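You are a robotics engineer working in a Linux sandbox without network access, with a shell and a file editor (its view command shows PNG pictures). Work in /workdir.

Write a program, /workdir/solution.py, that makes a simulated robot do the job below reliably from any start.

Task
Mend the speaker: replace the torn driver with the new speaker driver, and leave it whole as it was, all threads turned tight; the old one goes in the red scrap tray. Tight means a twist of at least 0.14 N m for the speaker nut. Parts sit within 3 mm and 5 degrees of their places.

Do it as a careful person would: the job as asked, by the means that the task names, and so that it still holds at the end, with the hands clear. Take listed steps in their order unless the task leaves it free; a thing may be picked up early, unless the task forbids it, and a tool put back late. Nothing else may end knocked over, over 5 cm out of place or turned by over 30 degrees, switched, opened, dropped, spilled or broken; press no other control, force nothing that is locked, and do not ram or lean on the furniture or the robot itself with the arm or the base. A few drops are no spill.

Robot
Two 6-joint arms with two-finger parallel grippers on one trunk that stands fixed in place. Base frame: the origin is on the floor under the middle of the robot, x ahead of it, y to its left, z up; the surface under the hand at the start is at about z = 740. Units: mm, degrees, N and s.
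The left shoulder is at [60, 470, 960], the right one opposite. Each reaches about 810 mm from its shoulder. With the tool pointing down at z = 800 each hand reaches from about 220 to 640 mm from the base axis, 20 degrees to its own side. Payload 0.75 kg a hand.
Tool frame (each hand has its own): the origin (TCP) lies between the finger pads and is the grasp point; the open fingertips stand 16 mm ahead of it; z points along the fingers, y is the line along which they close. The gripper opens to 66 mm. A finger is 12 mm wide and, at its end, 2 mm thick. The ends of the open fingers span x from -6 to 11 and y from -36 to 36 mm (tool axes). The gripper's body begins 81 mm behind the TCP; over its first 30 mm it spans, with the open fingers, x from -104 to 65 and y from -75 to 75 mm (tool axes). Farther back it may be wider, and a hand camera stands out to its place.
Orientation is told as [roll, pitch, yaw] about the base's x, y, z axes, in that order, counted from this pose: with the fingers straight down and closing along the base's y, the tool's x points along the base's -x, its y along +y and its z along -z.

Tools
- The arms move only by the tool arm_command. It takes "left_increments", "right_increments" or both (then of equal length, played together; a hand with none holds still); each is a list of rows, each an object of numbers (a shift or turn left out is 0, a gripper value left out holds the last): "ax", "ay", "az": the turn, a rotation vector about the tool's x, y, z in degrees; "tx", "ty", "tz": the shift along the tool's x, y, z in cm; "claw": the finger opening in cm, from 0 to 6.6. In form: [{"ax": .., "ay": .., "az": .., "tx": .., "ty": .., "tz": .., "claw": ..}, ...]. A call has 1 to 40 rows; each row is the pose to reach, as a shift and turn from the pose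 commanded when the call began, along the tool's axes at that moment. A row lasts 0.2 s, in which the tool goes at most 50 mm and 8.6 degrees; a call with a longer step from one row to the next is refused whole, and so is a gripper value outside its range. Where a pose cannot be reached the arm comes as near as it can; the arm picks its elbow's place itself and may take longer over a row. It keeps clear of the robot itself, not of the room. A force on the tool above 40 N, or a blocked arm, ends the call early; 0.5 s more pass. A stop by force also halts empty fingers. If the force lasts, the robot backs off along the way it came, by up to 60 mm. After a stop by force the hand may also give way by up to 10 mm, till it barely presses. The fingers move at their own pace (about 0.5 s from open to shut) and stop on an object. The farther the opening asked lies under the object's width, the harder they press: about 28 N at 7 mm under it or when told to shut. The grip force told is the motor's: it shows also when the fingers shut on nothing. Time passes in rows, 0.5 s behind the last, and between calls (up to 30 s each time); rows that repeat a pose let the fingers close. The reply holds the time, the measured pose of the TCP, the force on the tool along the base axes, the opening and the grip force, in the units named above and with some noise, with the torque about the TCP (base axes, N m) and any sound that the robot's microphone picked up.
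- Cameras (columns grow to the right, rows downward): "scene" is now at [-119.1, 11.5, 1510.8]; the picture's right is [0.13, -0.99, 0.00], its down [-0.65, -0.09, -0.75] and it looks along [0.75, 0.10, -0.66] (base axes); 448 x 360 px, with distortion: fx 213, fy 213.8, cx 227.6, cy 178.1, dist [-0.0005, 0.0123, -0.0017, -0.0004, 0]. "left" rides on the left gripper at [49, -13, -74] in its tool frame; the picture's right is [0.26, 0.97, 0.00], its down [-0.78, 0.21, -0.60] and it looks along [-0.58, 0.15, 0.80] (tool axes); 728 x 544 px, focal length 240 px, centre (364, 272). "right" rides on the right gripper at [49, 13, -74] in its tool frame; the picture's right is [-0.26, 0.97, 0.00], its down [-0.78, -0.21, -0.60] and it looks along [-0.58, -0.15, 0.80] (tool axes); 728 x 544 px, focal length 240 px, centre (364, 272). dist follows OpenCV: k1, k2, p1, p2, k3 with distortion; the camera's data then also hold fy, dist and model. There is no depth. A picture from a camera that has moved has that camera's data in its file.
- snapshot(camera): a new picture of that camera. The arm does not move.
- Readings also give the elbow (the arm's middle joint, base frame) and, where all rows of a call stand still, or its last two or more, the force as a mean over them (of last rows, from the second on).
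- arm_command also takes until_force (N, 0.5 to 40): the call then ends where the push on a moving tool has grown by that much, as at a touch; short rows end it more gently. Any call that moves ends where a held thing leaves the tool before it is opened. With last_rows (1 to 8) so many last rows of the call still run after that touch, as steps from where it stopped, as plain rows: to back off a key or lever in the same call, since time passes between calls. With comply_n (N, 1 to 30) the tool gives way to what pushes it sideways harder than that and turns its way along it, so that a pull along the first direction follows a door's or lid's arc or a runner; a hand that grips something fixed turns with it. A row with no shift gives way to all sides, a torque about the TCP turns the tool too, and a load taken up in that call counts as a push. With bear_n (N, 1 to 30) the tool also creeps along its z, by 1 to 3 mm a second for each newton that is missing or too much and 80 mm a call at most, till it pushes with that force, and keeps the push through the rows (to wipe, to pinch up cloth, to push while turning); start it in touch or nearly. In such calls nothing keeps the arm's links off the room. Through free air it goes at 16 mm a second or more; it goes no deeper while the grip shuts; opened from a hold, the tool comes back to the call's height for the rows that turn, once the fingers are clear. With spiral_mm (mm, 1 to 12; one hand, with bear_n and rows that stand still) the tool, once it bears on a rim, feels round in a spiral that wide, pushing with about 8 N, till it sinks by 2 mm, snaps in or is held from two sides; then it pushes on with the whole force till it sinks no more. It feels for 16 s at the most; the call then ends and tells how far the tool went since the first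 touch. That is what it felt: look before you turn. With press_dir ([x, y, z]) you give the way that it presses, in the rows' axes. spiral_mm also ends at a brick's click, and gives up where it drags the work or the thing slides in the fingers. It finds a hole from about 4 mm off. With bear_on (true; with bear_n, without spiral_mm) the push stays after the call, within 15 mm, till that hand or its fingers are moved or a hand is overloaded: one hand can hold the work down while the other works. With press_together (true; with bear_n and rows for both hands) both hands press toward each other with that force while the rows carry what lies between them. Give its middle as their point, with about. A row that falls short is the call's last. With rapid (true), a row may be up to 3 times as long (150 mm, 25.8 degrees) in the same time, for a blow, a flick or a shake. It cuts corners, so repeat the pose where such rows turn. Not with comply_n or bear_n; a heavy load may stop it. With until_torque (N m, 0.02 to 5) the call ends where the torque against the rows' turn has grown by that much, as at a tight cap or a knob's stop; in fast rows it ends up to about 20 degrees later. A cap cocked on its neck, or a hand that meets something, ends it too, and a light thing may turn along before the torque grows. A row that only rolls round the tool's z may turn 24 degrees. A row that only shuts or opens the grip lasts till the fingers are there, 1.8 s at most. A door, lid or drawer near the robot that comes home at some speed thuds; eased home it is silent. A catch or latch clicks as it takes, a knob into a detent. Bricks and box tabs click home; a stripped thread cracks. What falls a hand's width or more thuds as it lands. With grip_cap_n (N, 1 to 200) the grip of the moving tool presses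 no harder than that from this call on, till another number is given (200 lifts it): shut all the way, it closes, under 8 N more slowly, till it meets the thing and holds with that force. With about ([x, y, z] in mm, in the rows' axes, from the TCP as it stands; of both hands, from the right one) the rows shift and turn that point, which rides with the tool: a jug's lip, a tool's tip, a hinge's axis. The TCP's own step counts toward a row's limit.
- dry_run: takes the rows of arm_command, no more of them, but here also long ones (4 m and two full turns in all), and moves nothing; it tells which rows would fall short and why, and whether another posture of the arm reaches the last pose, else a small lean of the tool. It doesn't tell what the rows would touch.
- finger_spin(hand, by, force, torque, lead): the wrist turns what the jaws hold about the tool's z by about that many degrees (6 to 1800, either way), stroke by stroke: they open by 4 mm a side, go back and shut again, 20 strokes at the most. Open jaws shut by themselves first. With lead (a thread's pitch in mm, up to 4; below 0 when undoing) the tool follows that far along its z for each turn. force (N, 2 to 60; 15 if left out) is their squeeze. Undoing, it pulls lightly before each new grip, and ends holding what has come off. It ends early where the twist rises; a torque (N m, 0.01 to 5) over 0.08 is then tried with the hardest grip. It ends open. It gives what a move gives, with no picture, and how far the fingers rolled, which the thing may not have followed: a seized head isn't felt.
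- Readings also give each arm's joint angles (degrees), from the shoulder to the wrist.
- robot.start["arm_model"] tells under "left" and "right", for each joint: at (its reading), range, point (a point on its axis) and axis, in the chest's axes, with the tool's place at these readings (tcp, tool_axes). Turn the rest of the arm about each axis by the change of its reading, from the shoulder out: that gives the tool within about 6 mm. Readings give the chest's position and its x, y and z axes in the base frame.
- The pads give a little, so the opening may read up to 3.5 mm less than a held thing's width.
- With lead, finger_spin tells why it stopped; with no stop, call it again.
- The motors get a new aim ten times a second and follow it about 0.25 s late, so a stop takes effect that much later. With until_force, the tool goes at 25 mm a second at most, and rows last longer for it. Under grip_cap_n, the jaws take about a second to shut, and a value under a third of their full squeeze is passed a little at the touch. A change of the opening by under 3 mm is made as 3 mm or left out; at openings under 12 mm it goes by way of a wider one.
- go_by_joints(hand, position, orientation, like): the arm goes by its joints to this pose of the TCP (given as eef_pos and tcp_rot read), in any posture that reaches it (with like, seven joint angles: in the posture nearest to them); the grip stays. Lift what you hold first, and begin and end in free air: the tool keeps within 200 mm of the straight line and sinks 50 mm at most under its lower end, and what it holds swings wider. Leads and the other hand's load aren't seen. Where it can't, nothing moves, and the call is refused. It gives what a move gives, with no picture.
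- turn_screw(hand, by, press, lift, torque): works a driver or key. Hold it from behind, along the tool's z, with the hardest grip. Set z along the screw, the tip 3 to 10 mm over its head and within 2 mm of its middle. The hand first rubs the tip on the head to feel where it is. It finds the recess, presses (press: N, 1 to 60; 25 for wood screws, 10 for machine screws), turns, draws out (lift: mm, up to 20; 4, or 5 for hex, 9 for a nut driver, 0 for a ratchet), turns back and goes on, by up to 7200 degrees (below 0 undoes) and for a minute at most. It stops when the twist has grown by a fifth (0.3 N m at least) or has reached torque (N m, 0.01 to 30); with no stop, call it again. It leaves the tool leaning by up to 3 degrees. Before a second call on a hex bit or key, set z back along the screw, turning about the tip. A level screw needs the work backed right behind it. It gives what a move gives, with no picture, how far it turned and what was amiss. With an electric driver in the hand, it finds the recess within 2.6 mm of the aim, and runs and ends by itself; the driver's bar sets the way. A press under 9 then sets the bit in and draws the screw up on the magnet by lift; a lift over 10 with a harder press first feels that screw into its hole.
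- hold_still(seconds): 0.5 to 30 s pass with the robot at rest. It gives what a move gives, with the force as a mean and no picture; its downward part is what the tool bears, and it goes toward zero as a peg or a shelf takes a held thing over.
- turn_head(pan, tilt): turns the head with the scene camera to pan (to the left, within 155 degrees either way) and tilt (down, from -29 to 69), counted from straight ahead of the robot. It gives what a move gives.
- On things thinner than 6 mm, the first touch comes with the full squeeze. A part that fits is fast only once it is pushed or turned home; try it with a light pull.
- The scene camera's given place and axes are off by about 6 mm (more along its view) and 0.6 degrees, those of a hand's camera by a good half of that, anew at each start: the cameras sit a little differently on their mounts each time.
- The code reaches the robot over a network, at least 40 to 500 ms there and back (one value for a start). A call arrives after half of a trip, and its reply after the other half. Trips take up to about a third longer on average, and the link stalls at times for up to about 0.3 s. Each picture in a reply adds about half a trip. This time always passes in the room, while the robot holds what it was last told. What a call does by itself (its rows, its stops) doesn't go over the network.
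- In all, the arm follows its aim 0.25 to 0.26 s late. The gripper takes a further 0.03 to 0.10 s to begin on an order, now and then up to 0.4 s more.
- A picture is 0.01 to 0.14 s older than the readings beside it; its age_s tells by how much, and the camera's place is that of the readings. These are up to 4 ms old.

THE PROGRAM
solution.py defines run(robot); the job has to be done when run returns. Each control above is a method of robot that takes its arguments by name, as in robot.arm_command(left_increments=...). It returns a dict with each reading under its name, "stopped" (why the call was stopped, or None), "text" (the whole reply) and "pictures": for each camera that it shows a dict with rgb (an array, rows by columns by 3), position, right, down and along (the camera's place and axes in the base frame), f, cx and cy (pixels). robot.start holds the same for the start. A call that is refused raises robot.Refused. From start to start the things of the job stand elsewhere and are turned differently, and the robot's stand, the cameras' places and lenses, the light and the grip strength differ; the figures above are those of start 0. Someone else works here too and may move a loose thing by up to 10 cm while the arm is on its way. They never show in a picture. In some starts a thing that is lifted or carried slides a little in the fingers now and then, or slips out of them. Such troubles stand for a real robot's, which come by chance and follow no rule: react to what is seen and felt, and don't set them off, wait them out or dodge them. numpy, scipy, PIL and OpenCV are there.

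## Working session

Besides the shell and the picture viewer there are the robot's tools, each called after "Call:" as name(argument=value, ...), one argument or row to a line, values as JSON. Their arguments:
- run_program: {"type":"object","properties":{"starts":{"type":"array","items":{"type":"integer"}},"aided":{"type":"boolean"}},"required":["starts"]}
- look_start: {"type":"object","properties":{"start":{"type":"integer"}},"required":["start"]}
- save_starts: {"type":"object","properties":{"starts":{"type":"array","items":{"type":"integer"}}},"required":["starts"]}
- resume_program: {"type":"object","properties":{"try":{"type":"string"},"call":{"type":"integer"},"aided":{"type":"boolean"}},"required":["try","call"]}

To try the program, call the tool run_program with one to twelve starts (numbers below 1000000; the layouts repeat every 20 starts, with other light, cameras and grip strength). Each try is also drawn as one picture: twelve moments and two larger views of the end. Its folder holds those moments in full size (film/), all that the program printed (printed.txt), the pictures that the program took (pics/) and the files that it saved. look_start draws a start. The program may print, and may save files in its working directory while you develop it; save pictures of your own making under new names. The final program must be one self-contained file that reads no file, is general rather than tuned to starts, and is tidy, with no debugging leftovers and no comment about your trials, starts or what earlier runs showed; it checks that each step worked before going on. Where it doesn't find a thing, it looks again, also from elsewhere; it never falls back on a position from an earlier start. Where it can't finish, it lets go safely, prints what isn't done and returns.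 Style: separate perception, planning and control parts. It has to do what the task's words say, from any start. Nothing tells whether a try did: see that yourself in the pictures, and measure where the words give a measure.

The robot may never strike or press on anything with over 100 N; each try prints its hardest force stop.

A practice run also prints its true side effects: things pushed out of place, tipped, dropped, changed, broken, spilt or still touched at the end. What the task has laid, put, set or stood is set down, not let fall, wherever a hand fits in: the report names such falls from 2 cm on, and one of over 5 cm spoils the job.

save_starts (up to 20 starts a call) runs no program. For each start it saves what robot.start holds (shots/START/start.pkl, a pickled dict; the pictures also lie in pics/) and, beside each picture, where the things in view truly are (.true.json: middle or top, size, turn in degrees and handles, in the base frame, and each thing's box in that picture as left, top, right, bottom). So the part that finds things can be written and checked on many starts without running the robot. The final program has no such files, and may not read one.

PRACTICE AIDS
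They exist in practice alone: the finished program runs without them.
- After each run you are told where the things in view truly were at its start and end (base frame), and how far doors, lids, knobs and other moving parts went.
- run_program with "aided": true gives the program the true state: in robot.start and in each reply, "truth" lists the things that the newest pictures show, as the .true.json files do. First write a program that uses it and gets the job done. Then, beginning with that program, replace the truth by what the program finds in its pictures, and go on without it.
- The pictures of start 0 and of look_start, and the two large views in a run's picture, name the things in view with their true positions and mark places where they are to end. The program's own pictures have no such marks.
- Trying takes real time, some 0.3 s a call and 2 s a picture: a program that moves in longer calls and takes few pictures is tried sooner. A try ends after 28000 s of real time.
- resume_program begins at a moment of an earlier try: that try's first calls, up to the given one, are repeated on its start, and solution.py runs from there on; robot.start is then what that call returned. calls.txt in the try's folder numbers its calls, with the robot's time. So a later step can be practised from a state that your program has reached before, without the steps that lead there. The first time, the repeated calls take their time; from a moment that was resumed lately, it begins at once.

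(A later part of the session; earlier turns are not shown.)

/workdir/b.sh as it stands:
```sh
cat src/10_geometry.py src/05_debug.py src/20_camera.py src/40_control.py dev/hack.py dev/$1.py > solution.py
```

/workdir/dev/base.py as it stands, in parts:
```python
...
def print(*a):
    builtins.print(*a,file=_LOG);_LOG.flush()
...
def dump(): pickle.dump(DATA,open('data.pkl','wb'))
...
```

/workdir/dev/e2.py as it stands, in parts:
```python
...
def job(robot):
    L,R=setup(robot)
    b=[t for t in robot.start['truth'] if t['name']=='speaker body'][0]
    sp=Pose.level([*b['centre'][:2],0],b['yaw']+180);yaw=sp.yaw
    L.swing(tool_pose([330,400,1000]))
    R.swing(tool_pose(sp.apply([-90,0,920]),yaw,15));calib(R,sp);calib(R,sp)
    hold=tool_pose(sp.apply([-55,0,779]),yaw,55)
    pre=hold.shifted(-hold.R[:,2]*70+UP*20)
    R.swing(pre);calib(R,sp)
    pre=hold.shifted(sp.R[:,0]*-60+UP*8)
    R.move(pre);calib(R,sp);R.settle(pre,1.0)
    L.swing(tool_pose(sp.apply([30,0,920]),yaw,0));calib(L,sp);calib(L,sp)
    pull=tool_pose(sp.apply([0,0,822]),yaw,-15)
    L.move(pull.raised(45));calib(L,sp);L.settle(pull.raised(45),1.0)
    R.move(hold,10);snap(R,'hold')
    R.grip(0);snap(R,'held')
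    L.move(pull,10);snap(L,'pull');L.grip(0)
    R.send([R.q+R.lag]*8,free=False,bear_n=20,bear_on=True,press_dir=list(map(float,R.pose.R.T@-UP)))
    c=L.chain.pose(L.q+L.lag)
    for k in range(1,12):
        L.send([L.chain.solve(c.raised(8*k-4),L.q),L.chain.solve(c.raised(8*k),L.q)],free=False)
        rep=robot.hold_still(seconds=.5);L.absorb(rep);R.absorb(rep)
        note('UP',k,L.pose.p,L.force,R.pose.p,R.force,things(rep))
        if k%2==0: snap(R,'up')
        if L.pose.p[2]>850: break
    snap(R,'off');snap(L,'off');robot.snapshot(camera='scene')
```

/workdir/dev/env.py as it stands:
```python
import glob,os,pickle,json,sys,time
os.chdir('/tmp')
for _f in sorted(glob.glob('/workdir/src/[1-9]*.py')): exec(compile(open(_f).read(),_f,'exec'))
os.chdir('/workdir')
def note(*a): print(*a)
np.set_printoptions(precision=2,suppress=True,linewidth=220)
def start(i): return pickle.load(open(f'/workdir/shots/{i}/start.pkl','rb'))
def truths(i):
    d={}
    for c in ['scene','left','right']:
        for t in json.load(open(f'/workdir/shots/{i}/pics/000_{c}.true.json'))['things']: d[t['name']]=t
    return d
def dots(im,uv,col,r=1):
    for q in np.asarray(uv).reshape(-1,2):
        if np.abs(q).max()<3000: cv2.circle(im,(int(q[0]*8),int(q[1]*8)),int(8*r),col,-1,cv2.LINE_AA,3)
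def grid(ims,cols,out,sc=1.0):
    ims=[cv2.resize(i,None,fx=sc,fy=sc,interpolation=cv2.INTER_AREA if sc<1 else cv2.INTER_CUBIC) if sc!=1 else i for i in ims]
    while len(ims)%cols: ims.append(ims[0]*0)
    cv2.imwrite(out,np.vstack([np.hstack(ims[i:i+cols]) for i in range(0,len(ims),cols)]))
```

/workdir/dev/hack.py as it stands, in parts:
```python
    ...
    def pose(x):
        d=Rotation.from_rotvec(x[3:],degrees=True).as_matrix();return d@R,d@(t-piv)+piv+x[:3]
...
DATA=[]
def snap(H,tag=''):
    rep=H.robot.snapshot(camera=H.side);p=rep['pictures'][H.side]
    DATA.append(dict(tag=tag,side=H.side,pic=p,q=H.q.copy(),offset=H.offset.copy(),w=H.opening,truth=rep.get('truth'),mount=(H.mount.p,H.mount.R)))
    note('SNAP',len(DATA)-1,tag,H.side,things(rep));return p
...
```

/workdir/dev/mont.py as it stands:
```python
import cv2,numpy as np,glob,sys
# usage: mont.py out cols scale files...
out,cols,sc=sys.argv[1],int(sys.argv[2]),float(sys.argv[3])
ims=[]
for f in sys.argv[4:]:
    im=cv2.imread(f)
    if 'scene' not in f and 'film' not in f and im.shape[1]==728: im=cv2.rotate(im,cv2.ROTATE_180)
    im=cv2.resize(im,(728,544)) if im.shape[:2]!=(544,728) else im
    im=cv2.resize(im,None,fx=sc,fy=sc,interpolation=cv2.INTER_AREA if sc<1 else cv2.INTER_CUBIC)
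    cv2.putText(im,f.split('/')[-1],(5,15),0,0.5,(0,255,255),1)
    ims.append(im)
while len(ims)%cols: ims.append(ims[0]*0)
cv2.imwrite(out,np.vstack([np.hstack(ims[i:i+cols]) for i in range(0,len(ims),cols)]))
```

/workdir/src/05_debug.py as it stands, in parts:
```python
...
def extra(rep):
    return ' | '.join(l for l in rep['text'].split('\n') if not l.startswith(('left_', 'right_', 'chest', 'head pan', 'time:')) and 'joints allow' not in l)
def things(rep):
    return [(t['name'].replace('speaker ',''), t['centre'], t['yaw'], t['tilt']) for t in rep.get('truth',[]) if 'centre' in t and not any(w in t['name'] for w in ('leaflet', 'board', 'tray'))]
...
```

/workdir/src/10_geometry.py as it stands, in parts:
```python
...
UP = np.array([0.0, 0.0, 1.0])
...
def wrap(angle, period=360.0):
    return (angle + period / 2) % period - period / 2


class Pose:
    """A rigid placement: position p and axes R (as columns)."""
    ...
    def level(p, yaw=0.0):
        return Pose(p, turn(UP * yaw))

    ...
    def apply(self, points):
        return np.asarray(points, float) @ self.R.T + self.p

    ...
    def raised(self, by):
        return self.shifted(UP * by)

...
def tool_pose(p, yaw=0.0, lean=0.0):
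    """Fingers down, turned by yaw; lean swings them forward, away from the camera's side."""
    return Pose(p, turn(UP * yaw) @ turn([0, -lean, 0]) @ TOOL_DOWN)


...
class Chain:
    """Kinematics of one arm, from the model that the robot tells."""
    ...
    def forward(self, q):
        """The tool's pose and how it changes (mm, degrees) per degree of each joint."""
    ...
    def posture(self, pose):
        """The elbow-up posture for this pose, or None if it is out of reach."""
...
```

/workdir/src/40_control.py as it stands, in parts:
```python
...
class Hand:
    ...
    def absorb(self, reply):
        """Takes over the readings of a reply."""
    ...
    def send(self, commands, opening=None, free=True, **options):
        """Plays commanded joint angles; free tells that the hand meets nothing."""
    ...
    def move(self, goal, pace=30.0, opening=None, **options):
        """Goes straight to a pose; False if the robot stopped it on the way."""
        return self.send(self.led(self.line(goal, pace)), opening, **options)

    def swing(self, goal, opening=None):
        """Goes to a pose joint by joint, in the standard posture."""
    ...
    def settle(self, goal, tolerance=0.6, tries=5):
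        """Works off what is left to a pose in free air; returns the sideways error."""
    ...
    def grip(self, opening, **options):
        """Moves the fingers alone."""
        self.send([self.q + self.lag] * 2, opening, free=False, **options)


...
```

```bash
cd /workdir; cut -c1-330 runs/010_start12/log.txt
```

```text
  l t=2.7 n=10 p=[ 329.1  398.4 1000.8] lag=[-0.3 -0.4  0.2 -0.5 -0.2 -0.2] F=[ 4.2 -1.4  1.6] T=[0.01 0.05 0.08] w=65.9 g=0.2 {} 
  r t=6.9 n=18 p=[330.   16.2 918.6] lag=[ 0.3 -1.1  0.8  0.3 -0.6 -0.7] F=[ 3.5  3.2 -0.4] T=[-0.03  0.   -0.04] w=65.9 g=0.0 {} 
SNAP 0  right [('body', [326.0, 106.0, 789.0], -88.0, 0), ('driver', [393.0, 342.0, 763.0], -19.0, 0), ('grille', [326.0, 106.0, 817.0], -88.0, 0)]
CAL right 0.89 [-0.83  1.68  2.44 -0.09  0.2  -1.56]
  off [ 0.26  0.08 -0.62 -0.32  0.45  2.01] [-0.    0.01  0.   -0.   -0.   -0.  ]
SNAP 1  right [('body', [326.0, 106.0, 789.0], -88.0, 0), ('driver', [393.0, 342.0, 763.0], -19.0, 0), ('grille', [326.0, 106.0, 817.0], -88.0, 0)]
CAL right 0.91 [-0.01  0.06 -0.02  0.    0.01  0.06]
  off [ 0.25  0.1  -0.66 -0.29  0.48  1.95] [ 0.  0.  0. -0.  0.  0.]
  r t=11.5 n=18 p=[329.5  -3.9 846.7] lag=[-0.3  0.   0.3 -0.  -0.6  0.1] F=[ 2.6  2.2 -0.2] T=[0.   0.   0.06] w=65.9 g=0.0 {} 
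SNAP 2  right [('body', [326.0, 106.0, 789.0], -88.0, 0), ('driver', [393.0, 342.0, 763.0], -19.0, 0), ('grille', [326.0, 106.0, 817.0], -88.0, 0)]
CAL right 0.86 [-0.84 -3.54 -3.22 -0.55  0.14  0.02]
  off [ 0.07  0.07 -0.11 -0.6   0.42  1.91] [-0. -0.  0. -0.  0.  0.]
  r t=12.9 n=3 p=[331.4  -9.5 786.7] lag=[-0.2  0.6 -0.3 -0.4  0.2  0.2] F=[-2.2 -2.7  2.9] T=[-0.09 -0.01 -0.05] w=65.9 g=0.0 {} 
SNAP 3  right [('body', [326.0, 106.0, 789.0], -88.0, 0), ('driver', [393.0, 342.0, 763.0], -19.0, 0), ('grille', [326.0, 106.0, 817.0], -88.0, 0)]
CAL right 0.4 [ 0.36  0.13 -0.52 -0.15 -0.12  0.93]
  r t=14.5 n=1 p=[329.8  -9.  786.7] lag=[ 0.3 -0.7 -0.2 -0.2 -0.2  0.7] F=[-0.9 -0.8 -3.2] T=[-0.03 -0.03 -0.06] w=65.9 g=0.1 {} 
  l t=19.9 n=24 p=[325.  140.8 915.3] lag=[ 0.5  0.6 -1.1  0.2  0.2  0.6] F=[-3.   3.9  0.5] T=[ 0.03  0.07 -0.03] w=65.9 g=0.1 {} 
SNAP 4  left [('body', [326.0, 106.0, 789.0], -88.0, 0), ('driver', [393.0, 342.0, 763.0], -19.0, 0), ('grille', [326.0, 106.0, 817.0], -88.0, 0)]
CAL left 0.94 [ 3.6   1.13  2.16  2.99 -1.68  0.32]
  off [ 1.    0.92 -1.76 -3.31  2.22  2.47] [ 0.   -0.01  0.01  0.01 -0.    0.  ]
SNAP 5  left [('body', [326.0, 106.0, 789.0], -88.0, 0), ('driver', [393.0, 342.0, 763.0], -19.0, 0), ('grille', [326.0, 106.0, 817.0], -88.0, 0)]
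CAL left 0.94 [-0.05 -0.6  -0.27  0.15 -0.17 -0.  ]
  off [ 1.16  1.03 -1.86 -3.55  2.24  2.71] [-0. -0.  0.  0. -0.  0.]
  l t=21.7 n=4 p=[329.  102.3 868.6] lag=[-0.5  0.3  1.1  0.8 -0.1 -0.9] F=[ 0.4 -0.7  1.8] T=[0.05 0.02 0.01] w=65.9 g=0.0 {} 
SNAP 6  left [('body', [326.0, 106.0, 789.0], -88.0, 0), ('driver', [393.0, 342.0, 763.0], -19.0, 0), ('grille', [326.0, 106.0, 817.0], -88.0, 0)]
CAL left 0.81 [ 0.3   2.2  -0.13 -0.03 -0.13  0.22]
  off [ 0.99  0.73 -1.34 -3.61  1.91  2.74] [-0.  0. -0. -0. -0.  0.]
  l t=23.1 n=1 p=[326.2 105.  867. ] lag=[-0.3 -0.7  0.3 -0.   0.3 -0.4] F=[ 2.9 -3.6 -0.3] T=[ 0.04 -0.06  0.01] w=65.9 g=0.1 {} 
  l t=23.9 n=1 p=[325.2 106.8 866.3] lag=[-0.2 -0.6  0.1 -0.1 -0.1 -0.1] F=[ 1.7 -2.4 -0.6] T=[-0.09  0.02  0.06] w=65.9 g=0.0 {} 
  l t=24.7 n=1 p=[325.1 106.9 866.3] lag=[-0.2 -0.7 -0.3 -0.2 -0.4  0.4] F=[ 0.2  0.3 -1.8] T=[-0.04 -0.09 -0.03] w=65.9 g=0.1 {} 
  l t=25.5 n=1 p=[325.9 106.7 866.5] lag=[ 0.3 -0.6 -0.3 -0.1 -0.1  0.2] F=[ 0.6  0.8 -1. ] T=[ 0.02  0.01 -0.01] w=65.9 g=0.0 {} 
  r t=27.7 n=8 p=[328.4  50.3 778.5] lag=[ 0.4  0.6 -0.1  0.8 -0.2 -0.2] F=[-3.6 -4.5  1.9] T=[ 0.03 -0.01  0.03] w=65.9 g=0.0 {} 
SNAP 7 hold right [('body', [326.0, 106.0, 789.0], -88.0, 0), ('driver', [393.0, 342.0, 763.0], -19.0, 0), ('grille', [326.0, 106.0, 817.0], -88.0, 0)]
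  r t=29.0 n=2 p=[328.4  50.5 778.3] lag=[ 0.2  0.6 -0.   0.1  0.1 -0.2] F=[-3.3 -4.6  1.9] T=[0.08 0.11 0.15] w=55.7 g=33.3 {} 
SNAP 8 held right [('body', [326.0, 106.0, 789.0], -88.0, 0), ('driver', [393.0, 342.0, 763.0], -19.0, 0), ('grille', [326.0, 106.0, 817.0], -88.0, 0)]
  l t=30.9 n=6 p=[326.  105.2 820.4] lag=[ 0.3  0.4  0.2 -0.5  0.1  0.2] F=[ 0.6 -0.6  1.8] T=[0.07 0.05 0.01] w=65.9 g=0.1 {} 
SNAP 9 pull left [('body', [326.0, 106.0, 789.0], -88.0, 0), ('driver', [393.0, 342.0, 763.0], -19.0, 0), ('grille', [326.0, 106.0, 817.0], -88.0, 0)]
  l t=32.7 n=2 p=[326.  105.3 820.1] lag=[ 0.2  0.4  0.2 -0.1  0.2  0.3] F=[ 1.9 -1.2  6.4] T=[ 0.19  0.33 -0.18] w=55.1 g=32.5 {} 
  r t=34.1 n=8 p=[329.1  51.  777.8] lag=[ 0.6 -0.   0.1 -1.3 -1.5  1.4] F=[-2.6 -5.9  3.4] T=[-0.12 -0.44 -0.54] w=55.7 g=32.8 {'bear_n': 20, 'bear_on': True, 'press_dir': [0.8161554153954969, 0.0025368949628213214, 0.577826878991062]} stops so far: 1, the hardest at 40 N | stopped in row 5 (right hand): the force on the tool p
  l t=35.1 n=2 p=[325.  106.4 820.8] lag=[ 0.2 -0.5 -0.1 -0.4  0.9  0.5] F=[ 1.9 -3.7 -7.1] T=[-0.38 -0.37  0.07] w=55.1 g=33.0 {} stops so far: 1, the hardest at 40 N
UP 1 [324.48 106.71 820.77] [ 1.1 -3.3 -8.2] [327.09  52.26 778.14] [-0.4  2.6 -0.1] [('body', [325.0, 108.0, 790.0], -88.0, 0), ('driver', [393.0, 342.0, 763.0], -19.0, 0), ('grille', [325.0, 108.0, 817.0], -88.0, 0)]
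  l t=37.2 n=2 p=[322.3 108.  821.5] lag=[ 0.  -1.3 -0.4 -0.4  1.2  0.5] F=[  3.1  -5.4 -11.8] T=[-0.28 -0.36  0.18] w=55.1 g=32.9 {} stops so far: 1, the hardest at 40 N
UP 2 [322.09 108.18 821.84] [  2.7  -5.2 -12.5] [324.68  53.95 779.04] [-0.6  2.5  1.1] [('body', [322.0, 110.0, 790.0], -88.0, 1), ('driver', [393.0, 342.0, 763.0], -19.0, 0), ('grille', [322.0, 109.0, 818.0], -88.0, 1)]
SNAP 10 up right [('body', [322.0, 110.0, 790.0], -88.0, 1), ('driver', [393.0, 342.0, 763.0], -19.0, 0), ('grille', [322.0, 109.0, 818.0], -88.0, 1)]
  l t=39.3 n=2 p=[320.5 110.6 824.4] lag=[-0.  -1.7 -0.8 -0.1  1.2  0.2] F=[  4.1  -7.2 -17.1] T=[-0.23 -0.5   0.3 ] w=55.1 g=32.7 {} stops so far: 1, the hardest at 40 N
UP 3 [320.47 110.69 824.74] [  3.6  -5.4 -15.5] [322.77  57.04 781.34] [-1.8  2.4  3. ] [('body', [320.0, 112.0, 793.0], -88.0, 1), ('driver', [393.0, 342.0, 763.0], -19.0, 0), ('grille', [321.0, 112.0, 821.0], -88.0, 1)]
  l t=41.4 n=2 p=[319.5 112.7 828.4] lag=[ 0.  -2.  -1.1 -0.2  1.4  0.4] F=[  2.4  -4.4 -17.8] T=[-0.21 -0.68  0.37] w=55.1 g=33.0 {} stops so far: 1, the hardest at 40 N
UP 4 [319.27 112.91 829.24] [  3.   -5.1 -18.1] [321.46  59.03 784.94] [-0.8  3.5  4.8] [('body', [319.0, 115.0, 797.0], -88.0, 2), ('driver', [393.0, 342.0, 763.0], -19.0, 0), ('grille', [320.0, 114.0, 825.0], -88.0, 2)]
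SNAP 11 up right [('body', [319.0, 115.0, 797.0], -88.0, 2), ('driver', [393.0, 342.0, 763.0], -19.0, 0), ('grille', [320.0, 114.0, 825.0], -88.0, 2)]
  l t=43.6 n=2 p=[319.4 114.2 833.6] lag=[ 0.  -2.3 -1.2  0.1  1.2  0.4] F=[  3.   -5.1 -20. ] T=[ 0.   -0.65  0.4 ] w=55.1 g=33.5 {} stops so far: 1, the hardest at 40 N
UP 5 [319.51 114.4  834.01] [  3.1  -5.8 -21. ] [321.65  61.03 789.43] [-1.1  1.9  7.5] [('body', [319.0, 116.0, 802.0], -88.0, 2), ('driver', [393.0, 342.0, 763.0], -19.0, 0), ('grille', [319.0, 115.0, 830.0], -88.0, 2)]
  l t=45.6 n=2 p=[319.2 116.3 838.9] lag=[ 0.1 -2.5 -1.4  0.3  1.1  0.3] F=[  3.8  -4.6 -22.7] T=[-0.08 -0.55  0.31] w=55.1 g=33.1 {} stops so far: 1, the hardest at 40 N
UP 6 [319.36 116.49 839.7 ] [  3.9  -4.3 -21.5] [321.75  63.21 794.41] [-2.8  2.6  8. ] [('body', [319.0, 118.0, 808.0], -88.0, 2), ('driver', [393.0, 342.0, 763.0], -19.0, 0), ('grille', [319.0, 117.0, 835.0], -88.0, 2)]
SNAP 12 up right [('body', [319.0, 118.0, 808.0], -88.0, 2), ('driver', [393.0, 342.0, 763.0], -19.0, 0), ('grille', [319.0, 117.0, 835.0], -88.0, 2)]
  l t=47.8 n=2 p=[319.3 117.3 844.1] lag=[ 0.1 -2.9 -1.4  0.5  0.9  0.3] F=[  2.4  -3.6 -24.7] T=[ 0.05 -0.69  0.28] w=55.1 g=33.3 {} stops so far: 1, the hardest at 40 N
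UP 7 [319.42 117.39 844.59] [  2.8  -4.1 -23.4] [321.95  64.81 798.51] [-2.3  2.  11.1] [('body', [319.0, 120.0, 812.0], -88.0, 3), ('driver', [393.0, 342.0, 763.0], -19.0, 0), ('grille', [319.0, 118.0, 840.0], -88.0, 3)]
  l t=49.8 n=2 p=[318.8 118.  845.5] lag=[ 0.1 -3.6 -1.7  0.3  1.5  0.5] F=[  6.2  -8.  -27.3] T=[-0.07 -0.75  0.23] w=55.3 g=32.9 {} stops so far: 1, the hardest at 40 N
UP 8 [318.84 118.12 845.93] [  5.2  -6.4 -25.7] [321.34  65.9  799.51] [-1.7  1.6  9.8] [('body', [318.0, 121.0, 814.0], -88.0, 3), ('driver', [393.0, 342.0, 763.0], -19.0, 0), ('grille', [319.0, 119.0, 841.0], -88.0, 3)]
SNAP 13 up right [('body', [318.0, 121.0, 814.0], -88.0, 3), ('driver', [393.0, 342.0, 763.0], -19.0, 0), ('grille', [319.0, 119.0, 841.0], -88.0, 3)]
  l t=52.0 n=2 p=[318.6 118.6 848.3] lag=[ 0.1 -4.3 -1.6  0.3  1.4  0.5] F=[  7.1 -10.2 -28.8] T=[-0.07 -0.76  0.26] w=55.3 g=32.9 {} stops so far: 1, the hardest at 40 N
UP 9 [318.63 118.79 848.79] [  7.3  -9.8 -29.5] [320.74  66.9  801.61] [-2.7  2.6 11. ] [('body', [318.0, 122.0, 816.0], -88.0, 4), ('driver', [393.0, 342.0, 763.0], -19.0, 0), ('grille', [318.0, 120.0, 844.0], -88.0, 4)]
  l t=54.1 n=2 p=[318.8 119.1 851.3] lag=[ 0.1 -4.9 -1.7  0.5  1.5  0.6] F=[  7.2 -10.9 -31.4] T=[-0.01 -0.77  0.21] w=55.3 g=32.5 {} stops so far: 1, the hardest at 40 N
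UP 10 [318.81 119.36 851.65] [  7.4 -11.4 -31.2] [321.24  67.9  803.8 ] [-2.4  2.7 12.4] [('body', [318.0, 122.0, 819.0], -88.0, 4), ('driver', [393.0, 342.0, 763.0], -19.0, 0), ('grille', [319.0, 120.0, 847.0], -88.0, 4)]
SNAP 14 up right [('body', [318.0, 122.0, 819.0], -88.0, 4), ('driver', [393.0, 342.0, 763.0], -19.0, 0), ('grille', [319.0, 120.0, 847.0], -88.0, 4)]
SNAP 15 off right [('body', [318.0, 122.0, 819.0], -88.0, 4), ('driver', [393.0, 342.0, 763.0], -19.0, 0), ('grille', [319.0, 120.0, 847.0], -88.0, 4)]
SNAP 16 off left [('body', [318.0, 122.0, 819.0], -88.0, 4), ('driver', [393.0, 342.0, 763.0], -19.0, 0), ('grille', [319.0, 120.0, 847.0], -88.0, 4)]
```

View /workdir/runs/010_start12/film.png

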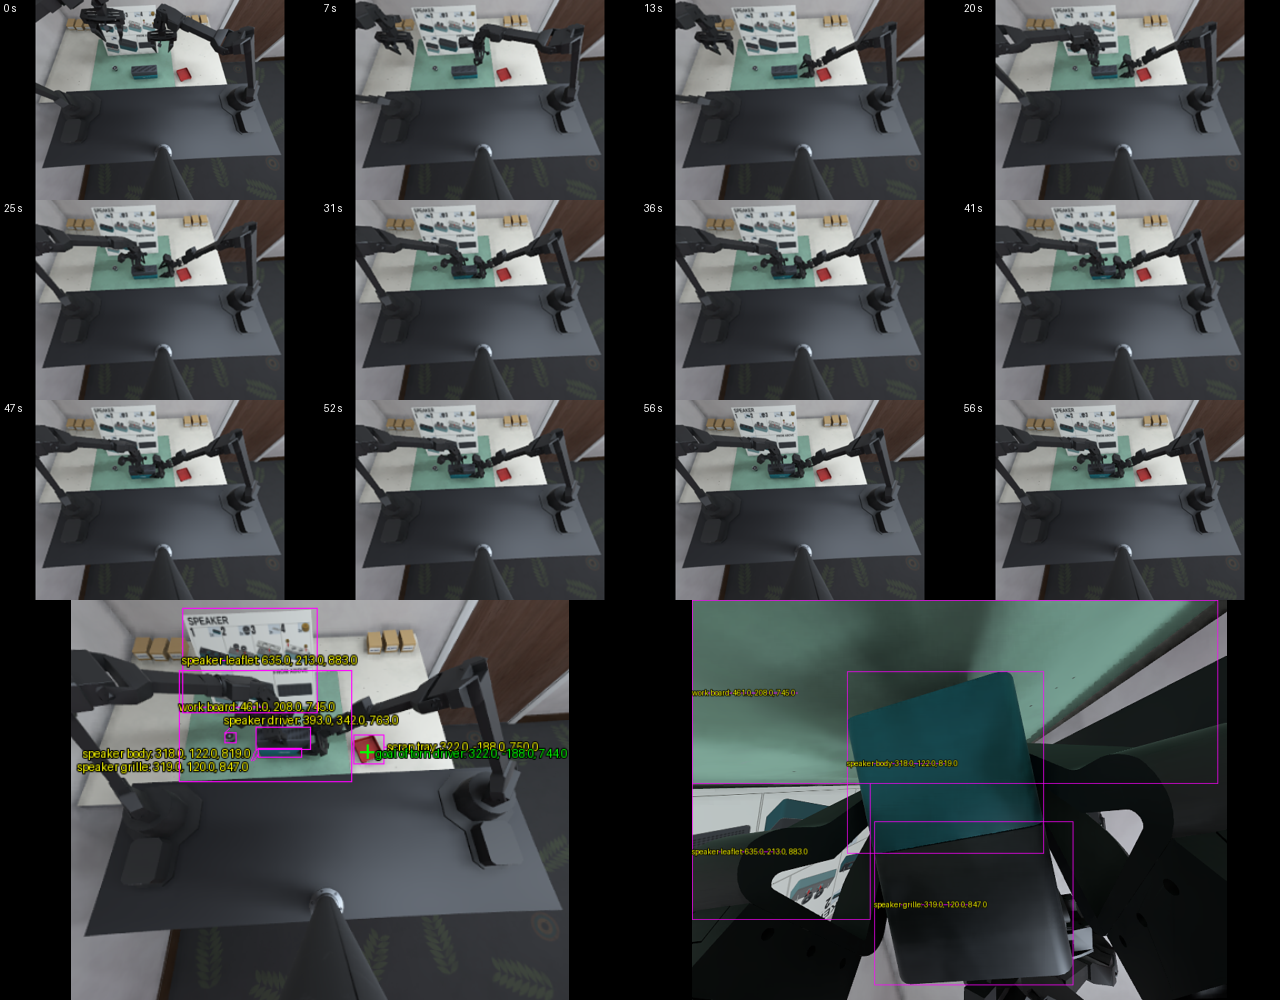

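```bash
cd /workdir; grep bear_n runs/010_start12/log.txt | cut -c300-; cat > /tmp/a.py <<'E'
exec(open('/workdir/dev/env.py').read())
import re
st=start(12);C=Chain(st,'left')
for l in open('runs/010_start12/log.txt').readlines()[26:]:
    m=re.match(r'  l .*p=\[(.*?)\] lag=\[(.*?)\] F=\[(.*?)\] T=\[(.*?)\]',l)
    if m:
        p,lag,F,T=[np.array(x.split(),float) for x in m.groups()]
        q=C.posture(tool_pose(p,92,-15));J=C.forward(q)[1]
        tau=-(J[:3].T@F*(180/np.pi)/1000+J[3:].T@T)
        print(lag,tau,(tau/np.radians(lag+1e-9)).clip(-999,999).round())
E
python3 /tmp/a.py
```

```text
 hand): the force on the tool passed its limit at 40 N (the readings are from after the stop); the commanded pose is now the measured one
[-0.3 -0.7  0.3 -0.   0.3 -0.4] [ 0.11  0.3   1.56 -0.03  0.9   0.01] [ -21.  -25.  298. -999.  172.   -1.]
[-0.2 -0.6  0.1 -0.1 -0.1 -0.1] [ 0.04  0.06  0.92 -0.16  0.6  -0.06] [ -12.   -6.  530.   94. -341.   37.]
[-0.2 -0.7 -0.3 -0.2 -0.4  0.4] [ 0.12 -0.73 -0.47  0.15  0.01  0.05] [-35.  60.  90. -43.  -2.   7.]
[ 0.3 -0.6 -0.3 -0.1 -0.1  0.2] [ 0.42 -0.49 -0.39  0.18 -0.07  0.01] [  80.   47.   75. -101.   40.    2.]
[ 0.3  0.4  0.2 -0.5  0.1  0.2] [ 0.07  0.84  0.73 -0.05  0.15 -0.02] [ 13. 121. 208.   6.  84.  -6.]
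[ 0.2  0.4  0.2 -0.1  0.2  0.3] [ 0.19  2.82  2.2  -0.1   0.25  0.09] [ 55. 405. 629.  58.  73.  17.]
[ 0.2 -0.5 -0.1 -0.4  0.9  0.5] [-0.22 -2.09  0.18 -0.04  1.03  0.02] [ -63.  240. -105.    6.   66.    3.]
[ 0.  -1.3 -0.4 -0.4  1.2  0.5] [-0.12 -3.97 -0.35 -0.02  1.22 -0.08] [-999.  175.   50.    2.   58.  -10.]
[-0.  -1.7 -0.8 -0.1  1.2  0.2] [-0.1  -5.97 -0.95  0.05  1.51 -0.16] [-999.  201.   68.  -29.   72.  -46.]
[ 0.  -2.  -1.1 -0.2  1.4  0.4] [ 0.08 -6.6  -2.32  0.27  1.02 -0.18] [999. 189. 121. -77.  42. -26.]
[ 0.  -2.3 -1.2  0.1  1.2  0.4] [ 0.14 -7.63 -2.8   0.38  0.97 -0.22] [999. 190. 134. 220.  46. -31.]
[ 0.1 -2.5 -1.4  0.3  1.1  0.3] [ 0.46 -8.79 -3.56  0.53  0.89 -0.16] [264. 201. 146. 102.  47. -30.]
[ 0.1 -2.9 -1.4  0.5  0.9  0.3] [ 0.19 -9.88 -4.82  0.75  0.5  -0.09] [110. 195. 197.  86.  32. -17.]
[ 0.1 -3.6 -1.7  0.3  1.5  0.5] [  0.34 -10.2   -3.24   0.71   1.65  -0.03] [195. 162. 109. 136.  63.  -3.]
[ 0.1 -4.3 -1.6  0.3  1.4  0.5] [  0.11 -10.61  -2.86   0.6    2.01  -0.05] [ 66. 141. 102. 115.  82.  -6.]
[ 0.1 -4.9 -1.7  0.5  1.5  0.6] [ -0.09 -11.74  -3.47   0.69   1.98  -0.  ] [-50. 137. 117.  79.  76.  -0.]
```

```bash
cd /workdir; python3 - <<'E'
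s=open('dev/e2.py').read()
a=s.index("    R.send([R.q+R.lag]*8")
s=s[:a]+'''    K=np.radians([60,200,180,70,55,20.])
    def lagfor(H,F): return (H.chain.forward(H.q)[1][:3].T@F*(180/np.pi)/1000)/K
    r0=R.q.copy();dr=lagfor(R,-UP*22)
    R.send([r0+dr*k/6 for k in range(1,7)],free=False)
    l0=L.q.copy();dl=lagfor(L,UP)
    for k in range(8,40,2):
        L.send([l0+dl*k]*2,free=False)
        rep=robot.hold_still(seconds=.5);L.absorb(rep);R.absorb(rep)
        note('UP',k,L.pose.p,L.force,R.pose.p,R.force,things(rep),extra(rep))
        if L.pose.p[2]>850 or L.stopped: break
    snap(R,'off');snap(L,'off');robot.snapshot(camera='scene')
'''
open('dev/e2.py','w').write(s)
E
sh b.sh e2
```

```text
(no output)
```

Call:
run_program(
  starts=[12],
  aided=true,
)

```text
start 12: the program ran to its end; ended at 67 s after 59 calls; force stops 0; side effects: sk body is still touched; sk grille is still touched; picture: runs/011_start12/film.png
truly, at the start (base frame, mm): speaker body middle [326.0, 106.0, 789.0], turned -88.0 degrees; speaker driver middle [393.0, 342.0, 763.0], turned -19.0 degrees; speaker grille middle [326.0, 106.0, 817.0], turned -88.0 degrees; red scrap tray top [322.0, -188.0, 744.0], turned -74.0 degrees; scrap tray middle [322.0, -188.0, 750.0], turned -74.0 degrees; work board middle [461.0, 208.0, 745.0], turned -88.0 degrees; speaker leaflet middle [635.0, 213.0, 883.0], turned -88.0 degrees
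truly, at the end (base frame, mm): speaker body middle [328.0, 106.0, 790.0], turned -89.0 degrees; speaker driver middle [393.0, 342.0, 763.0], turned -19.0 degrees; driver clamp middle [329.0, 106.0, 816.0], turned -89.0 degrees; speaker nut middle [330.0, 36.0, 826.0], turned -89.0 degrees; speaker grille middle [331.0, 101.0, 837.0], turned -89.0 degrees; red scrap tray top [322.0, -188.0, 744.0], turned -74.0 degrees; work board middle [461.0, 208.0, 745.0], turned -88.0 degrees; scrap tray middle [322.0, -188.0, 750.0], turned -74.0 degrees; speaker leaflet middle [635.0, 213.0, 883.0], turned -88.0 degrees
```

```bash
cd /workdir; tail -n +36 runs/011_start12/log.txt | cut -c1-400 | sed "s/('driver', \[393.0, 342.0, 763.0\], -19.0, 0),//"
```

```text
  l t=31.7 n=2 p=[325.5 109.1 821.5] lag=[ 0.3  0.6 -0.3 -0.1  0.2 -0. ] F=[0.9 0.1 6.9] T=[ 0.25  0.36 -0.06] w=55.1 g=33.1 {} 
  r t=33.4 n=6 p=[329.4  49.6 777.9] lag=[-0.   3.6  2.4 -0.5 -2.2 -0.5] F=[ 0.6 -3.8 27.6] T=[0.33 0.31 0.77] w=55.7 g=32.9 {} 
  l t=34.4 n=2 p=[325.6 109.2 821.5] lag=[ 0.  -1.  -0.7  0.2 -0.3  0. ] F=[ 1.2 -1.  -7.2] T=[-0.16  0.5  -0.21] w=55.1 g=32.7 {} 
UP 8 [325.47 109.27 821.55] [ 2.  0. -8.] [329.26  49.75 778.  ] [ 0.6 -4.1 27.9] [('body', [326.0, 106.0, 789.0], -88.0, 0),  ('grille', [325.0, 106.0, 817.0], -88.0, 0)] 
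  l t=36.5 n=2 p=[325.5 109.3 821.6] lag=[ 0.  -1.2 -0.9  0.2 -0.4  0. ] F=[  1.2  -1.8 -13.6] T=[-0.17  0.11 -0.09] w=55.1 g=33.3 {} 
UP 10 [325.47 109.29 821.65] [  1.1  -1.4 -13.5] [329.16  49.85 778.  ] [ 1.  -2.5 27.9] [('body', [326.0, 106.0, 789.0], -88.0, 0),  ('grille', [325.0, 106.0, 817.0], -88.0, 0)] 
  l t=38.5 n=2 p=[325.5 109.3 821.6] lag=[ 0.  -1.5 -1.1  0.3 -0.5  0. ] F=[  2.6  -2.  -12.2] T=[ 0.19  0.38 -0.13] w=55.1 g=32.7 {} 
UP 12 [325.47 109.3  821.65] [  2.4  -0.9 -12.6] [329.16  49.85 778.  ] [ 0.2 -1.7 27.9] [('body', [326.0, 106.0, 789.0], -88.0, 0),  ('grille', [325.0, 106.0, 817.0], -88.0, 0)] 
  l t=40.6 n=2 p=[325.5 109.3 821.7] lag=[-0.  -1.7 -1.3  0.4 -0.5  0. ] F=[  2.5  -0.7 -11.9] T=[ 0.31  0.64 -0.31] w=55.1 g=33.3 {} 
UP 14 [325.47 109.28 821.65] [  3.1  -1.2 -12.9] [329.16  49.85 778.  ] [-0.3 -3.3 27.9] [('body', [325.0, 107.0, 789.0], -88.0, 0),  ('grille', [325.0, 107.0, 817.0], -88.0, 0)] 
  l t=42.7 n=2 p=[325.4 109.4 821.8] lag=[-0.  -2.  -1.5  0.4 -0.5  0. ] F=[  0.6  -0.4 -18.4] T=[-0.13  0.28 -0.16] w=55.1 g=33.2 {} 
UP 16 [325.38 109.38 821.75] [  0.5  -0.3 -18.9] [329.16  49.87 778.11] [-1.4 -2.5 27.3] [('body', [326.0, 107.0, 789.0], -88.0, 0), ('driver', [393.0, 343.0, 763.0], -19.0, 0), ('grille', [325.0, 107.0, 817.0], -88.0, 0)] 
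  l t=44.7 n=2 p=[325.4 109.4 821.8] lag=[-0.  -2.2 -1.7  0.5 -0.6  0. ] F=[  0.2   0.4 -19.9] T=[ 0.01  0.39 -0.17] w=55.1 g=33.1 {} 
UP 18 [325.38 109.38 821.85] [  0.4   0.9 -19.8] [329.17  49.98 778.11] [ 0.3 -2.5 27.1] [('body', [326.0, 107.0, 789.0], -88.0, 0), ('driver', [393.0, 343.0, 763.0], -19.0, 0), ('grille', [326.0, 107.0, 817.0], -88.0, 0)] 
  l t=46.8 n=2 p=[328.8 104.8 832.5] lag=[ 0.1 -1.5 -1.1  0.2 -1.2  0.4] F=[-2.5  3.8 -4.8] T=[ 0.11  0.03 -0.15] w=55.1 g=33.0 {} heard: pop
UP 20 [328.93 104.75 832.71] [-2.2  4.  -6.4] [329.47  49.87 777.9 ] [-0.3 -2.6 28.5] [('body', [326.0, 107.0, 789.0], -89.0, 0), ('driver', [393.0, 343.0, 763.0], -19.0, 0), ('grille', [329.0, 102.0, 828.0], -89.0, 1)] 
  l t=48.9 n=2 p=[328.9 104.8 832.9] lag=[-0.  -1.7 -1.3  0.6 -1.2 -0. ] F=[-1.8  4.  -7.4] T=[-0.05  0.1  -0.03] w=55.1 g=33.4 {} 
UP 22 [328.68 104.57 833.12] [-2.3  4.6 -7.3] [329.47  49.88 777.91] [-0.1 -2.2 27.4] [('body', [326.0, 107.0, 789.0], -89.0, 0),  ('grille', [329.0, 102.0, 829.0], -89.0, 1)] 
  l t=51.0 n=2 p=[328.7 104.6 833.4] lag=[-0.1 -1.9 -1.4  0.7 -1.3 -0. ] F=[-3.2  5.6 -8. ] T=[-0.03  0.01 -0.04] w=55.1 g=32.9 {} 
UP 24 [328.7  104.56 833.63] [-3.4  5.3 -7.7] [329.57  49.88 777.81] [-0.1 -4.4 28.6] [('body', [326.0, 107.0, 789.0], -89.0, 0),  ('grille', [329.0, 102.0, 829.0], -89.0, 1)] 
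  l t=53.1 n=2 p=[329.2 104.8 833.9] lag=[ 0.1 -2.1 -1.6  0.3 -1.5  0.5] F=[-0.8  4.1 -8.5] T=[ 0.15  0.28 -0.22] w=55.1 g=33.1 {} 
UP 26 [329.24 104.75 834.11] [-0.8  3.9 -8. ] [329.67  49.79 777.82] [-0.6 -3.1 28.1] [('body', [326.0, 106.0, 789.0], -89.0, 0),  ('grille', [329.0, 102.0, 830.0], -89.0, 2)] 
  l t=55.1 n=2 p=[329.1 104.5 835.3] lag=[ 0.1 -2.2 -1.9  0.5 -1.5  0.4] F=[-3.1  7.3 -8.6] T=[ 0.24  0.16 -0.2 ] w=55.1 g=33.3 {} 
UP 28 [329.22 104.54 835.7 ] [-1.7  4.3 -8. ] [329.97  49.68 777.91] [-1.6 -4.  28.4] [('body', [326.0, 106.0, 789.0], -89.0, 0),  ('grille', [329.0, 102.0, 831.0], -89.0, 2)] 
  l t=57.2 n=2 p=[329.4 104.5 836.1] lag=[ 0.1 -2.3 -2.   0.4 -1.6  0.5] F=[ -3.1   6.1 -11.1] T=[ 0.08  0.25 -0.24] w=55.1 g=33.3 {} 
UP 30 [329.52 104.43 836.6 ] [-3.   7.6 -9.1] [330.17  49.59 777.92] [-1.3 -3.1 27.6] [('body', [326.0, 106.0, 789.0], -89.0, 0),  ('grille', [329.0, 102.0, 832.0], -89.0, 2)] 
  l t=59.2 n=2 p=[329.8 104.2 837.4] lag=[ 0.1 -2.4 -2.2  0.4 -1.6  0.8] F=[ -3.2   6.9 -11.2] T=[ 0.14  0.17 -0.18] w=55.1 g=32.9 {} 
UP 32 [329.89 104.31 837.89] [ -2.9   6.6 -10.3] [330.47  49.49 778.01] [-1.8 -4.2 28.5] [('body', [327.0, 106.0, 789.0], -89.0, 0),  ('grille', [330.0, 102.0, 833.0], -89.0, 2)] 
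  l t=61.3 n=2 p=[330.1 104.5 839. ] lag=[ 0.2 -2.4 -2.5  0.5 -1.7  0.9] F=[ -4.4   8.5 -12.6] T=[-0.01  0.15 -0.24] w=55.1 g=32.7 {} 
UP 34 [330.56 104.12 839.71] [ -4.3   8.1 -11.1] [330.67  49.59 777.91] [-1.7 -5.6 28.2] [('body', [327.0, 106.0, 789.0], -89.0, 0),  ('grille', [330.0, 102.0, 835.0], -89.0, 2)] 
  l t=63.3 n=2 p=[330.5 104.2 840.1] lag=[ 0.1 -2.5 -2.6  0.8 -1.8  0.7] F=[ -4.4   8.9 -12.3] T=[ 0.19  0.27 -0.39] w=55.1 g=33.3 {} 
UP 36 [330.66 104.09 840.62] [ -4.5   7.6 -11. ] [330.97  49.39 777.92] [-1.3 -4.7 30.1] [('body', [328.0, 106.0, 789.0], -89.0, 0),  ('grille', [331.0, 101.0, 836.0], -89.0, 3)] 
  l t=65.4 n=2 p=[330.9 104.1 841.3] lag=[ 0.1 -2.6 -2.8  0.9 -1.8  0.7] F=[ -5.8  11.2 -12.9] T=[-0.07  0.03 -0.36] w=55.1 g=32.6 {} 
UP 38 [331.21 103.91 842.13] [ -6.4  11.4 -13.4] [331.67  49.09 778.12] [-2.  -4.4 29.1] [('body', [328.0, 106.0, 790.0], -89.0, 0),  ('grille', [331.0, 101.0, 837.0], -89.0, 3)] 
SNAP 10 off right [('body', [328.0, 106.0, 790.0], -89.0, 0),  ('driver clamp', [329.0, 106.0, 816.0], -89.0, 0), ('nut', [330.0, 36.0, 826.0], -89.0, 0), ('grille', [331.0, 101.0, 837.0], -89.0, 3)]
SNAP 11 off left [('body', [328.0, 106.0, 790.0], -89.0, 0),  ('driver clamp', [329.0, 106.0, 816.0], -89.0, 0), ('nut', [330.0, 36.0, 826.0], -89.0, 0), ('grille', [331.0, 101.0, 837.0], -89.0, 3)]
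```

```bash
cd /workdir; ls runs/011_start12/pics | head -40; python3 dev/mont.py pics/a.png 2 1 $(ls runs/011_start12/pics/*.png | grep -v scene | tail -4); python3 - <<'E'
import pickle
D=pickle.load(open('/workdir/runs/011_start12/data.pkl','rb'))
for t in D[-1]['truth']+D[-2]['truth']: print(t)
E
```

```text
000_left.json
000_left.png
000_right.json
000_right.png
000_scene.json
000_scene.png
004_right.json
004_right.png
005_right.json
005_right.png
007_right.json
007_right.png
010_right.json
010_right.png
014_left.json
014_left.png
015_left.json
015_left.png
017_left.json
017_left.png
022_right.json
022_right.png
024_right.json
024_right.png
026_left.json
026_left.png
068_right.json
068_right.png
069_left.json
069_left.png
070_scene.json
070_scene.png
{'name': 'speaker body', 'centre': [328.0, 106.0, 790.0], 'size': [180.0, 56.0, 79.0], 'yaw': -89.0, 'tilt': 0, 'foot_top_z': [750.0, 829.0]}
{'name': 'speaker driver', 'centre': [393.0, 342.0, 763.0], 'size': [40.0, 40.0, 26.0], 'yaw': -19.0, 'tilt': 0, 'foot_top_z': [750.0, 776.0]}
{'name': 'driver clamp', 'centre': [329.0, 106.0, 816.0], 'size': [166.0, 46.0, 9.0], 'yaw': -89.0, 'tilt': 0, 'foot_top_z': [811.0, 821.0]}
{'name': 'speaker nut', 'centre': [330.0, 36.0, 826.0], 'size': [22.0, 22.0, 12.0], 'yaw': -89.0, 'tilt': 0, 'foot_top_z': [820.0, 832.0]}
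{'name': 'speaker grille', 'centre': [331.0, 101.0, 837.0], 'size': [180.0, 56.0, 42.0], 'yaw': -89.0, 'tilt': 3, 'foot_top_z': [812.0, 862.0]}
{'name': 'red scrap tray', 'top': [322.0, -188.0, 744.0], 'size': [80.0, 90.0], 'yaw': -74.0}
{'name': 'work board', 'centre': [461.0, 208.0, 745.0], 'size': [630.0, 550.0, 10.0], 'yaw': -88.0, 'tilt': 0, 'foot_top_z': [740.0, 750.0]}
{'name': 'scrap tray', 'centre': [322.0, -188.0, 750.0], 'size': [90.0, 100.0, 20.0], 'yaw': -74.0, 'tilt': 0, 'foot_top_z': [740.0, 760.0]}
{'name': 'speaker leaflet', 'centre': [635.0, 213.0, 883.0], 'size': [420.0, 193.0, 265.0], 'yaw': -88.0, 'tilt': 0, 'foot_top_z': [750.0, 1015.0]}
{'name': 'speaker body', 'centre': [328.0, 106.0, 790.0], 'size': [180.0, 56.0, 79.0], 'yaw': -89.0, 'tilt': 0, 'foot_top_z': [750.0, 829.0]}
{'name': 'speaker driver', 'centre': [393.0, 342.0, 763.0], 'size': [40.0, 40.0, 26.0], 'yaw': -19.0, 'tilt': 0, 'foot_top_z': [750.0, 776.0]}
{'name': 'driver clamp', 'centre': [329.0, 106.0, 816.0], 'size': [166.0, 46.0, 9.0], 'yaw': -89.0, 'tilt': 0, 'foot_top_z': [811.0, 821.0]}
{'name': 'speaker nut', 'centre': [330.0, 36.0, 826.0], 'size': [22.0, 22.0, 12.0], 'yaw': -89.0, 'tilt': 0, 'foot_top_z': [820.0, 832.0]}
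{'name': 'speaker grille', 'centre': [331.0, 101.0, 837.0], 'size': [180.0, 56.0, 42.0], 'yaw': -89.0, 'tilt': 3, 'foot_top_z': [812.0, 862.0]}
{'name': 'red scrap tray', 'top': [322.0, -188.0, 744.0], 'size': [80.0, 90.0], 'yaw': -74.0}
{'name': 'work board', 'centre': [461.0, 208.0, 745.0], 'size': [630.0, 550.0, 10.0], 'yaw': -88.0, 'tilt': 0, 'foot_top_z': [740.0, 750.0]}
{'name': 'scrap tray', 'centre': [322.0, -188.0, 750.0], 'size': [90.0, 100.0, 20.0], 'yaw': -74.0, 'tilt': 0, 'foot_top_z': [740.0, 760.0]}
{'name': 'speaker leaflet', 'centre': [635.0, 213.0, 883.0], 'size': [420.0, 193.0, 265.0], 'yaw': -88.0, 'tilt': 0, 'foot_top_z': [750.0, 1015.0]}
```

View /workdir/pics/a.png

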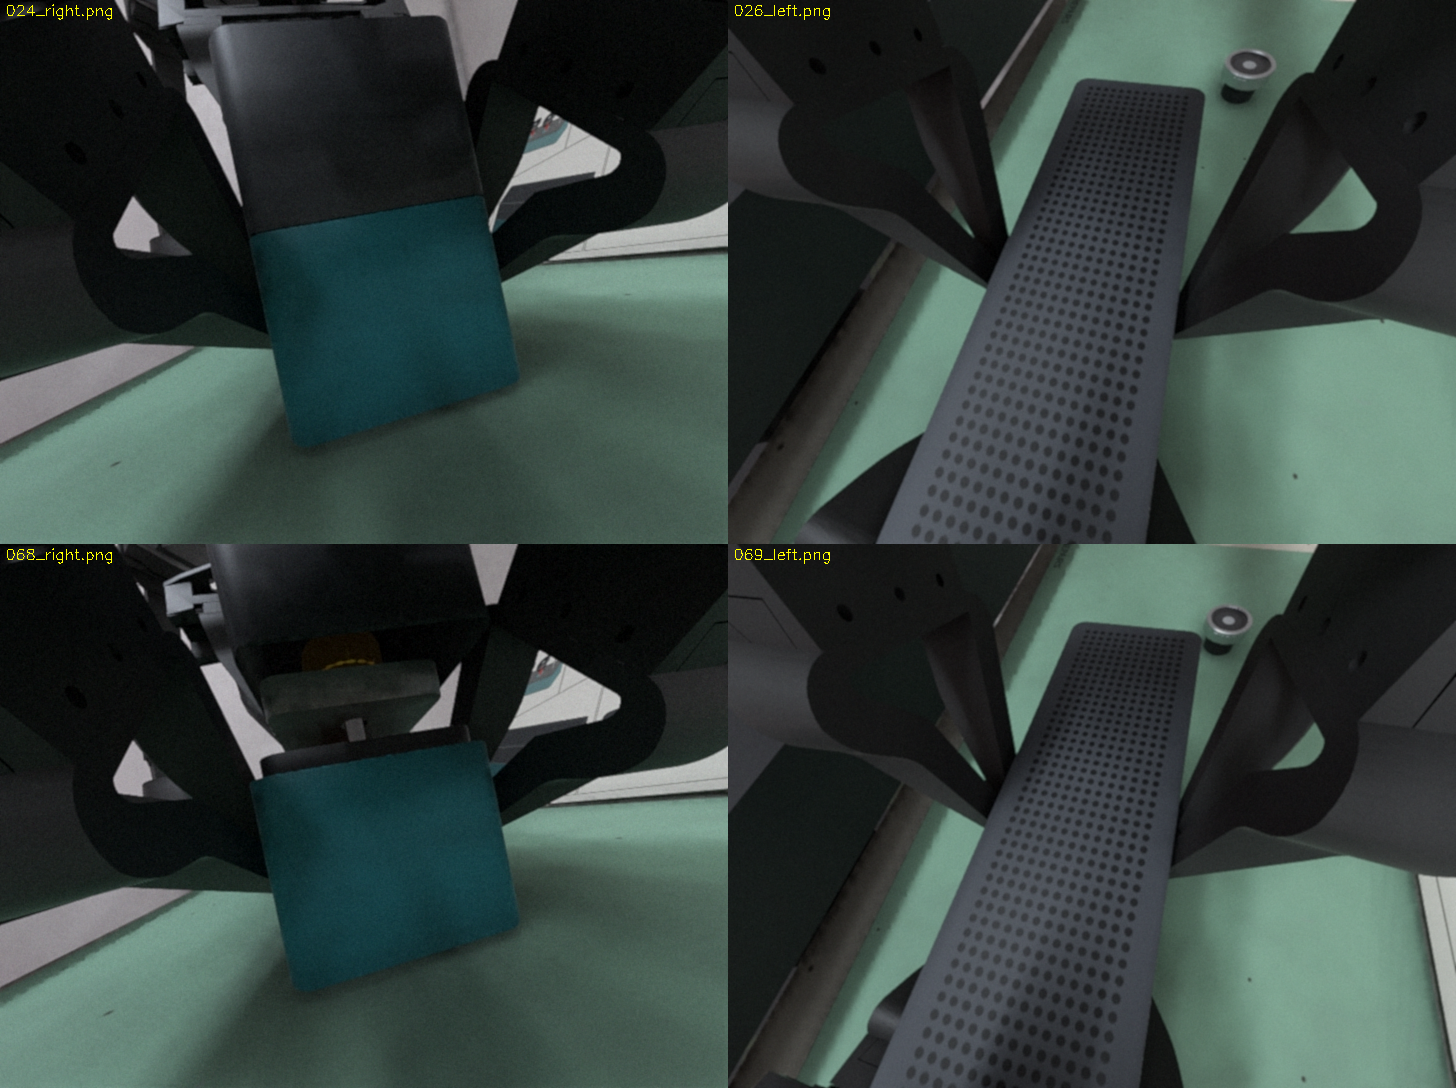

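```bash
cd /workdir; python3 - <<'E'
s=open('dev/e2.py').read()
a=s.index("    for k in range(8,40,2):")
s=s[:a]+'''    for k in range(8,40,3):
        L.send([l0+dl*k]*2,free=False)
        if 'pop' in L.text or L.pose.p[2]>828: break
    L.sag=dl*1.0
    L.move(pull.raised(14),10);snap(R,'gap');L.move(pull.raised(70),10)
    R.send([r0+dr*k/4 for k in (3,2,1,0)],free=False);R.grip(66);R.move(pre,15);R.move(pre.raised(80));snap(R,'side')
    R.swing(tool_pose([330,-250,1000]))
    down=tool_pose(sp.apply([0,-110,776]),yaw,-15)
    L.move(down.raised(116));snap(L,'carry');L.move(down.raised(12));L.move(down.raised(-6),4,until_force=5);L.grip(66);L.sag*=0;L.move(down.raised(120));snap(L,'grille')
    for x,z in((0,930),(0,880),(70,900),(70,865),(-70,900),(-70,865)):
        L.move(tool_pose(sp.apply([x,0,z]),yaw));snap(L,'open')
    sp=truepose(DATA[-1]['truth'],'speaker body',yaw)
    pickle.dump(dict(start={k:v for k,v in robot.start.items() if k!='pictures'},H=[(H.offset,H.mount.p,H.mount.R,H.lag) for H in(L,R)],sp=(sp.p,sp.yaw)),open('/workdir/dev/state12.pkl','wb'))
    g=tool_pose(sp.apply([-70,0,838]),yaw)
    L.move(g.raised(22),opening=40);L.settle(g.raised(22));snap(L,'hover');L.move(g,10);snap(L,'atnut')
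    for i in range(5):
        rep=robot.finger_spin(hand='left',by=-360,force=20,lead=-1.5);L.absorb(rep);note('SPIN',L.pose.p,L.pose.yaw,L.opening,L.q,extra(rep));snap(L,'spun')
        if L.opening<25 and L.squeeze>5: break
def truepose(T,name,yaw):
    b=[t for t in T if t['name']==name][0]
    return Pose.level([*b['centre'][:2],0],yaw+wrap(b['yaw']-yaw,180))
'''
open('dev/e2.py','w').write(s)
E
sh b.sh e2
```

```text
(no output)
```

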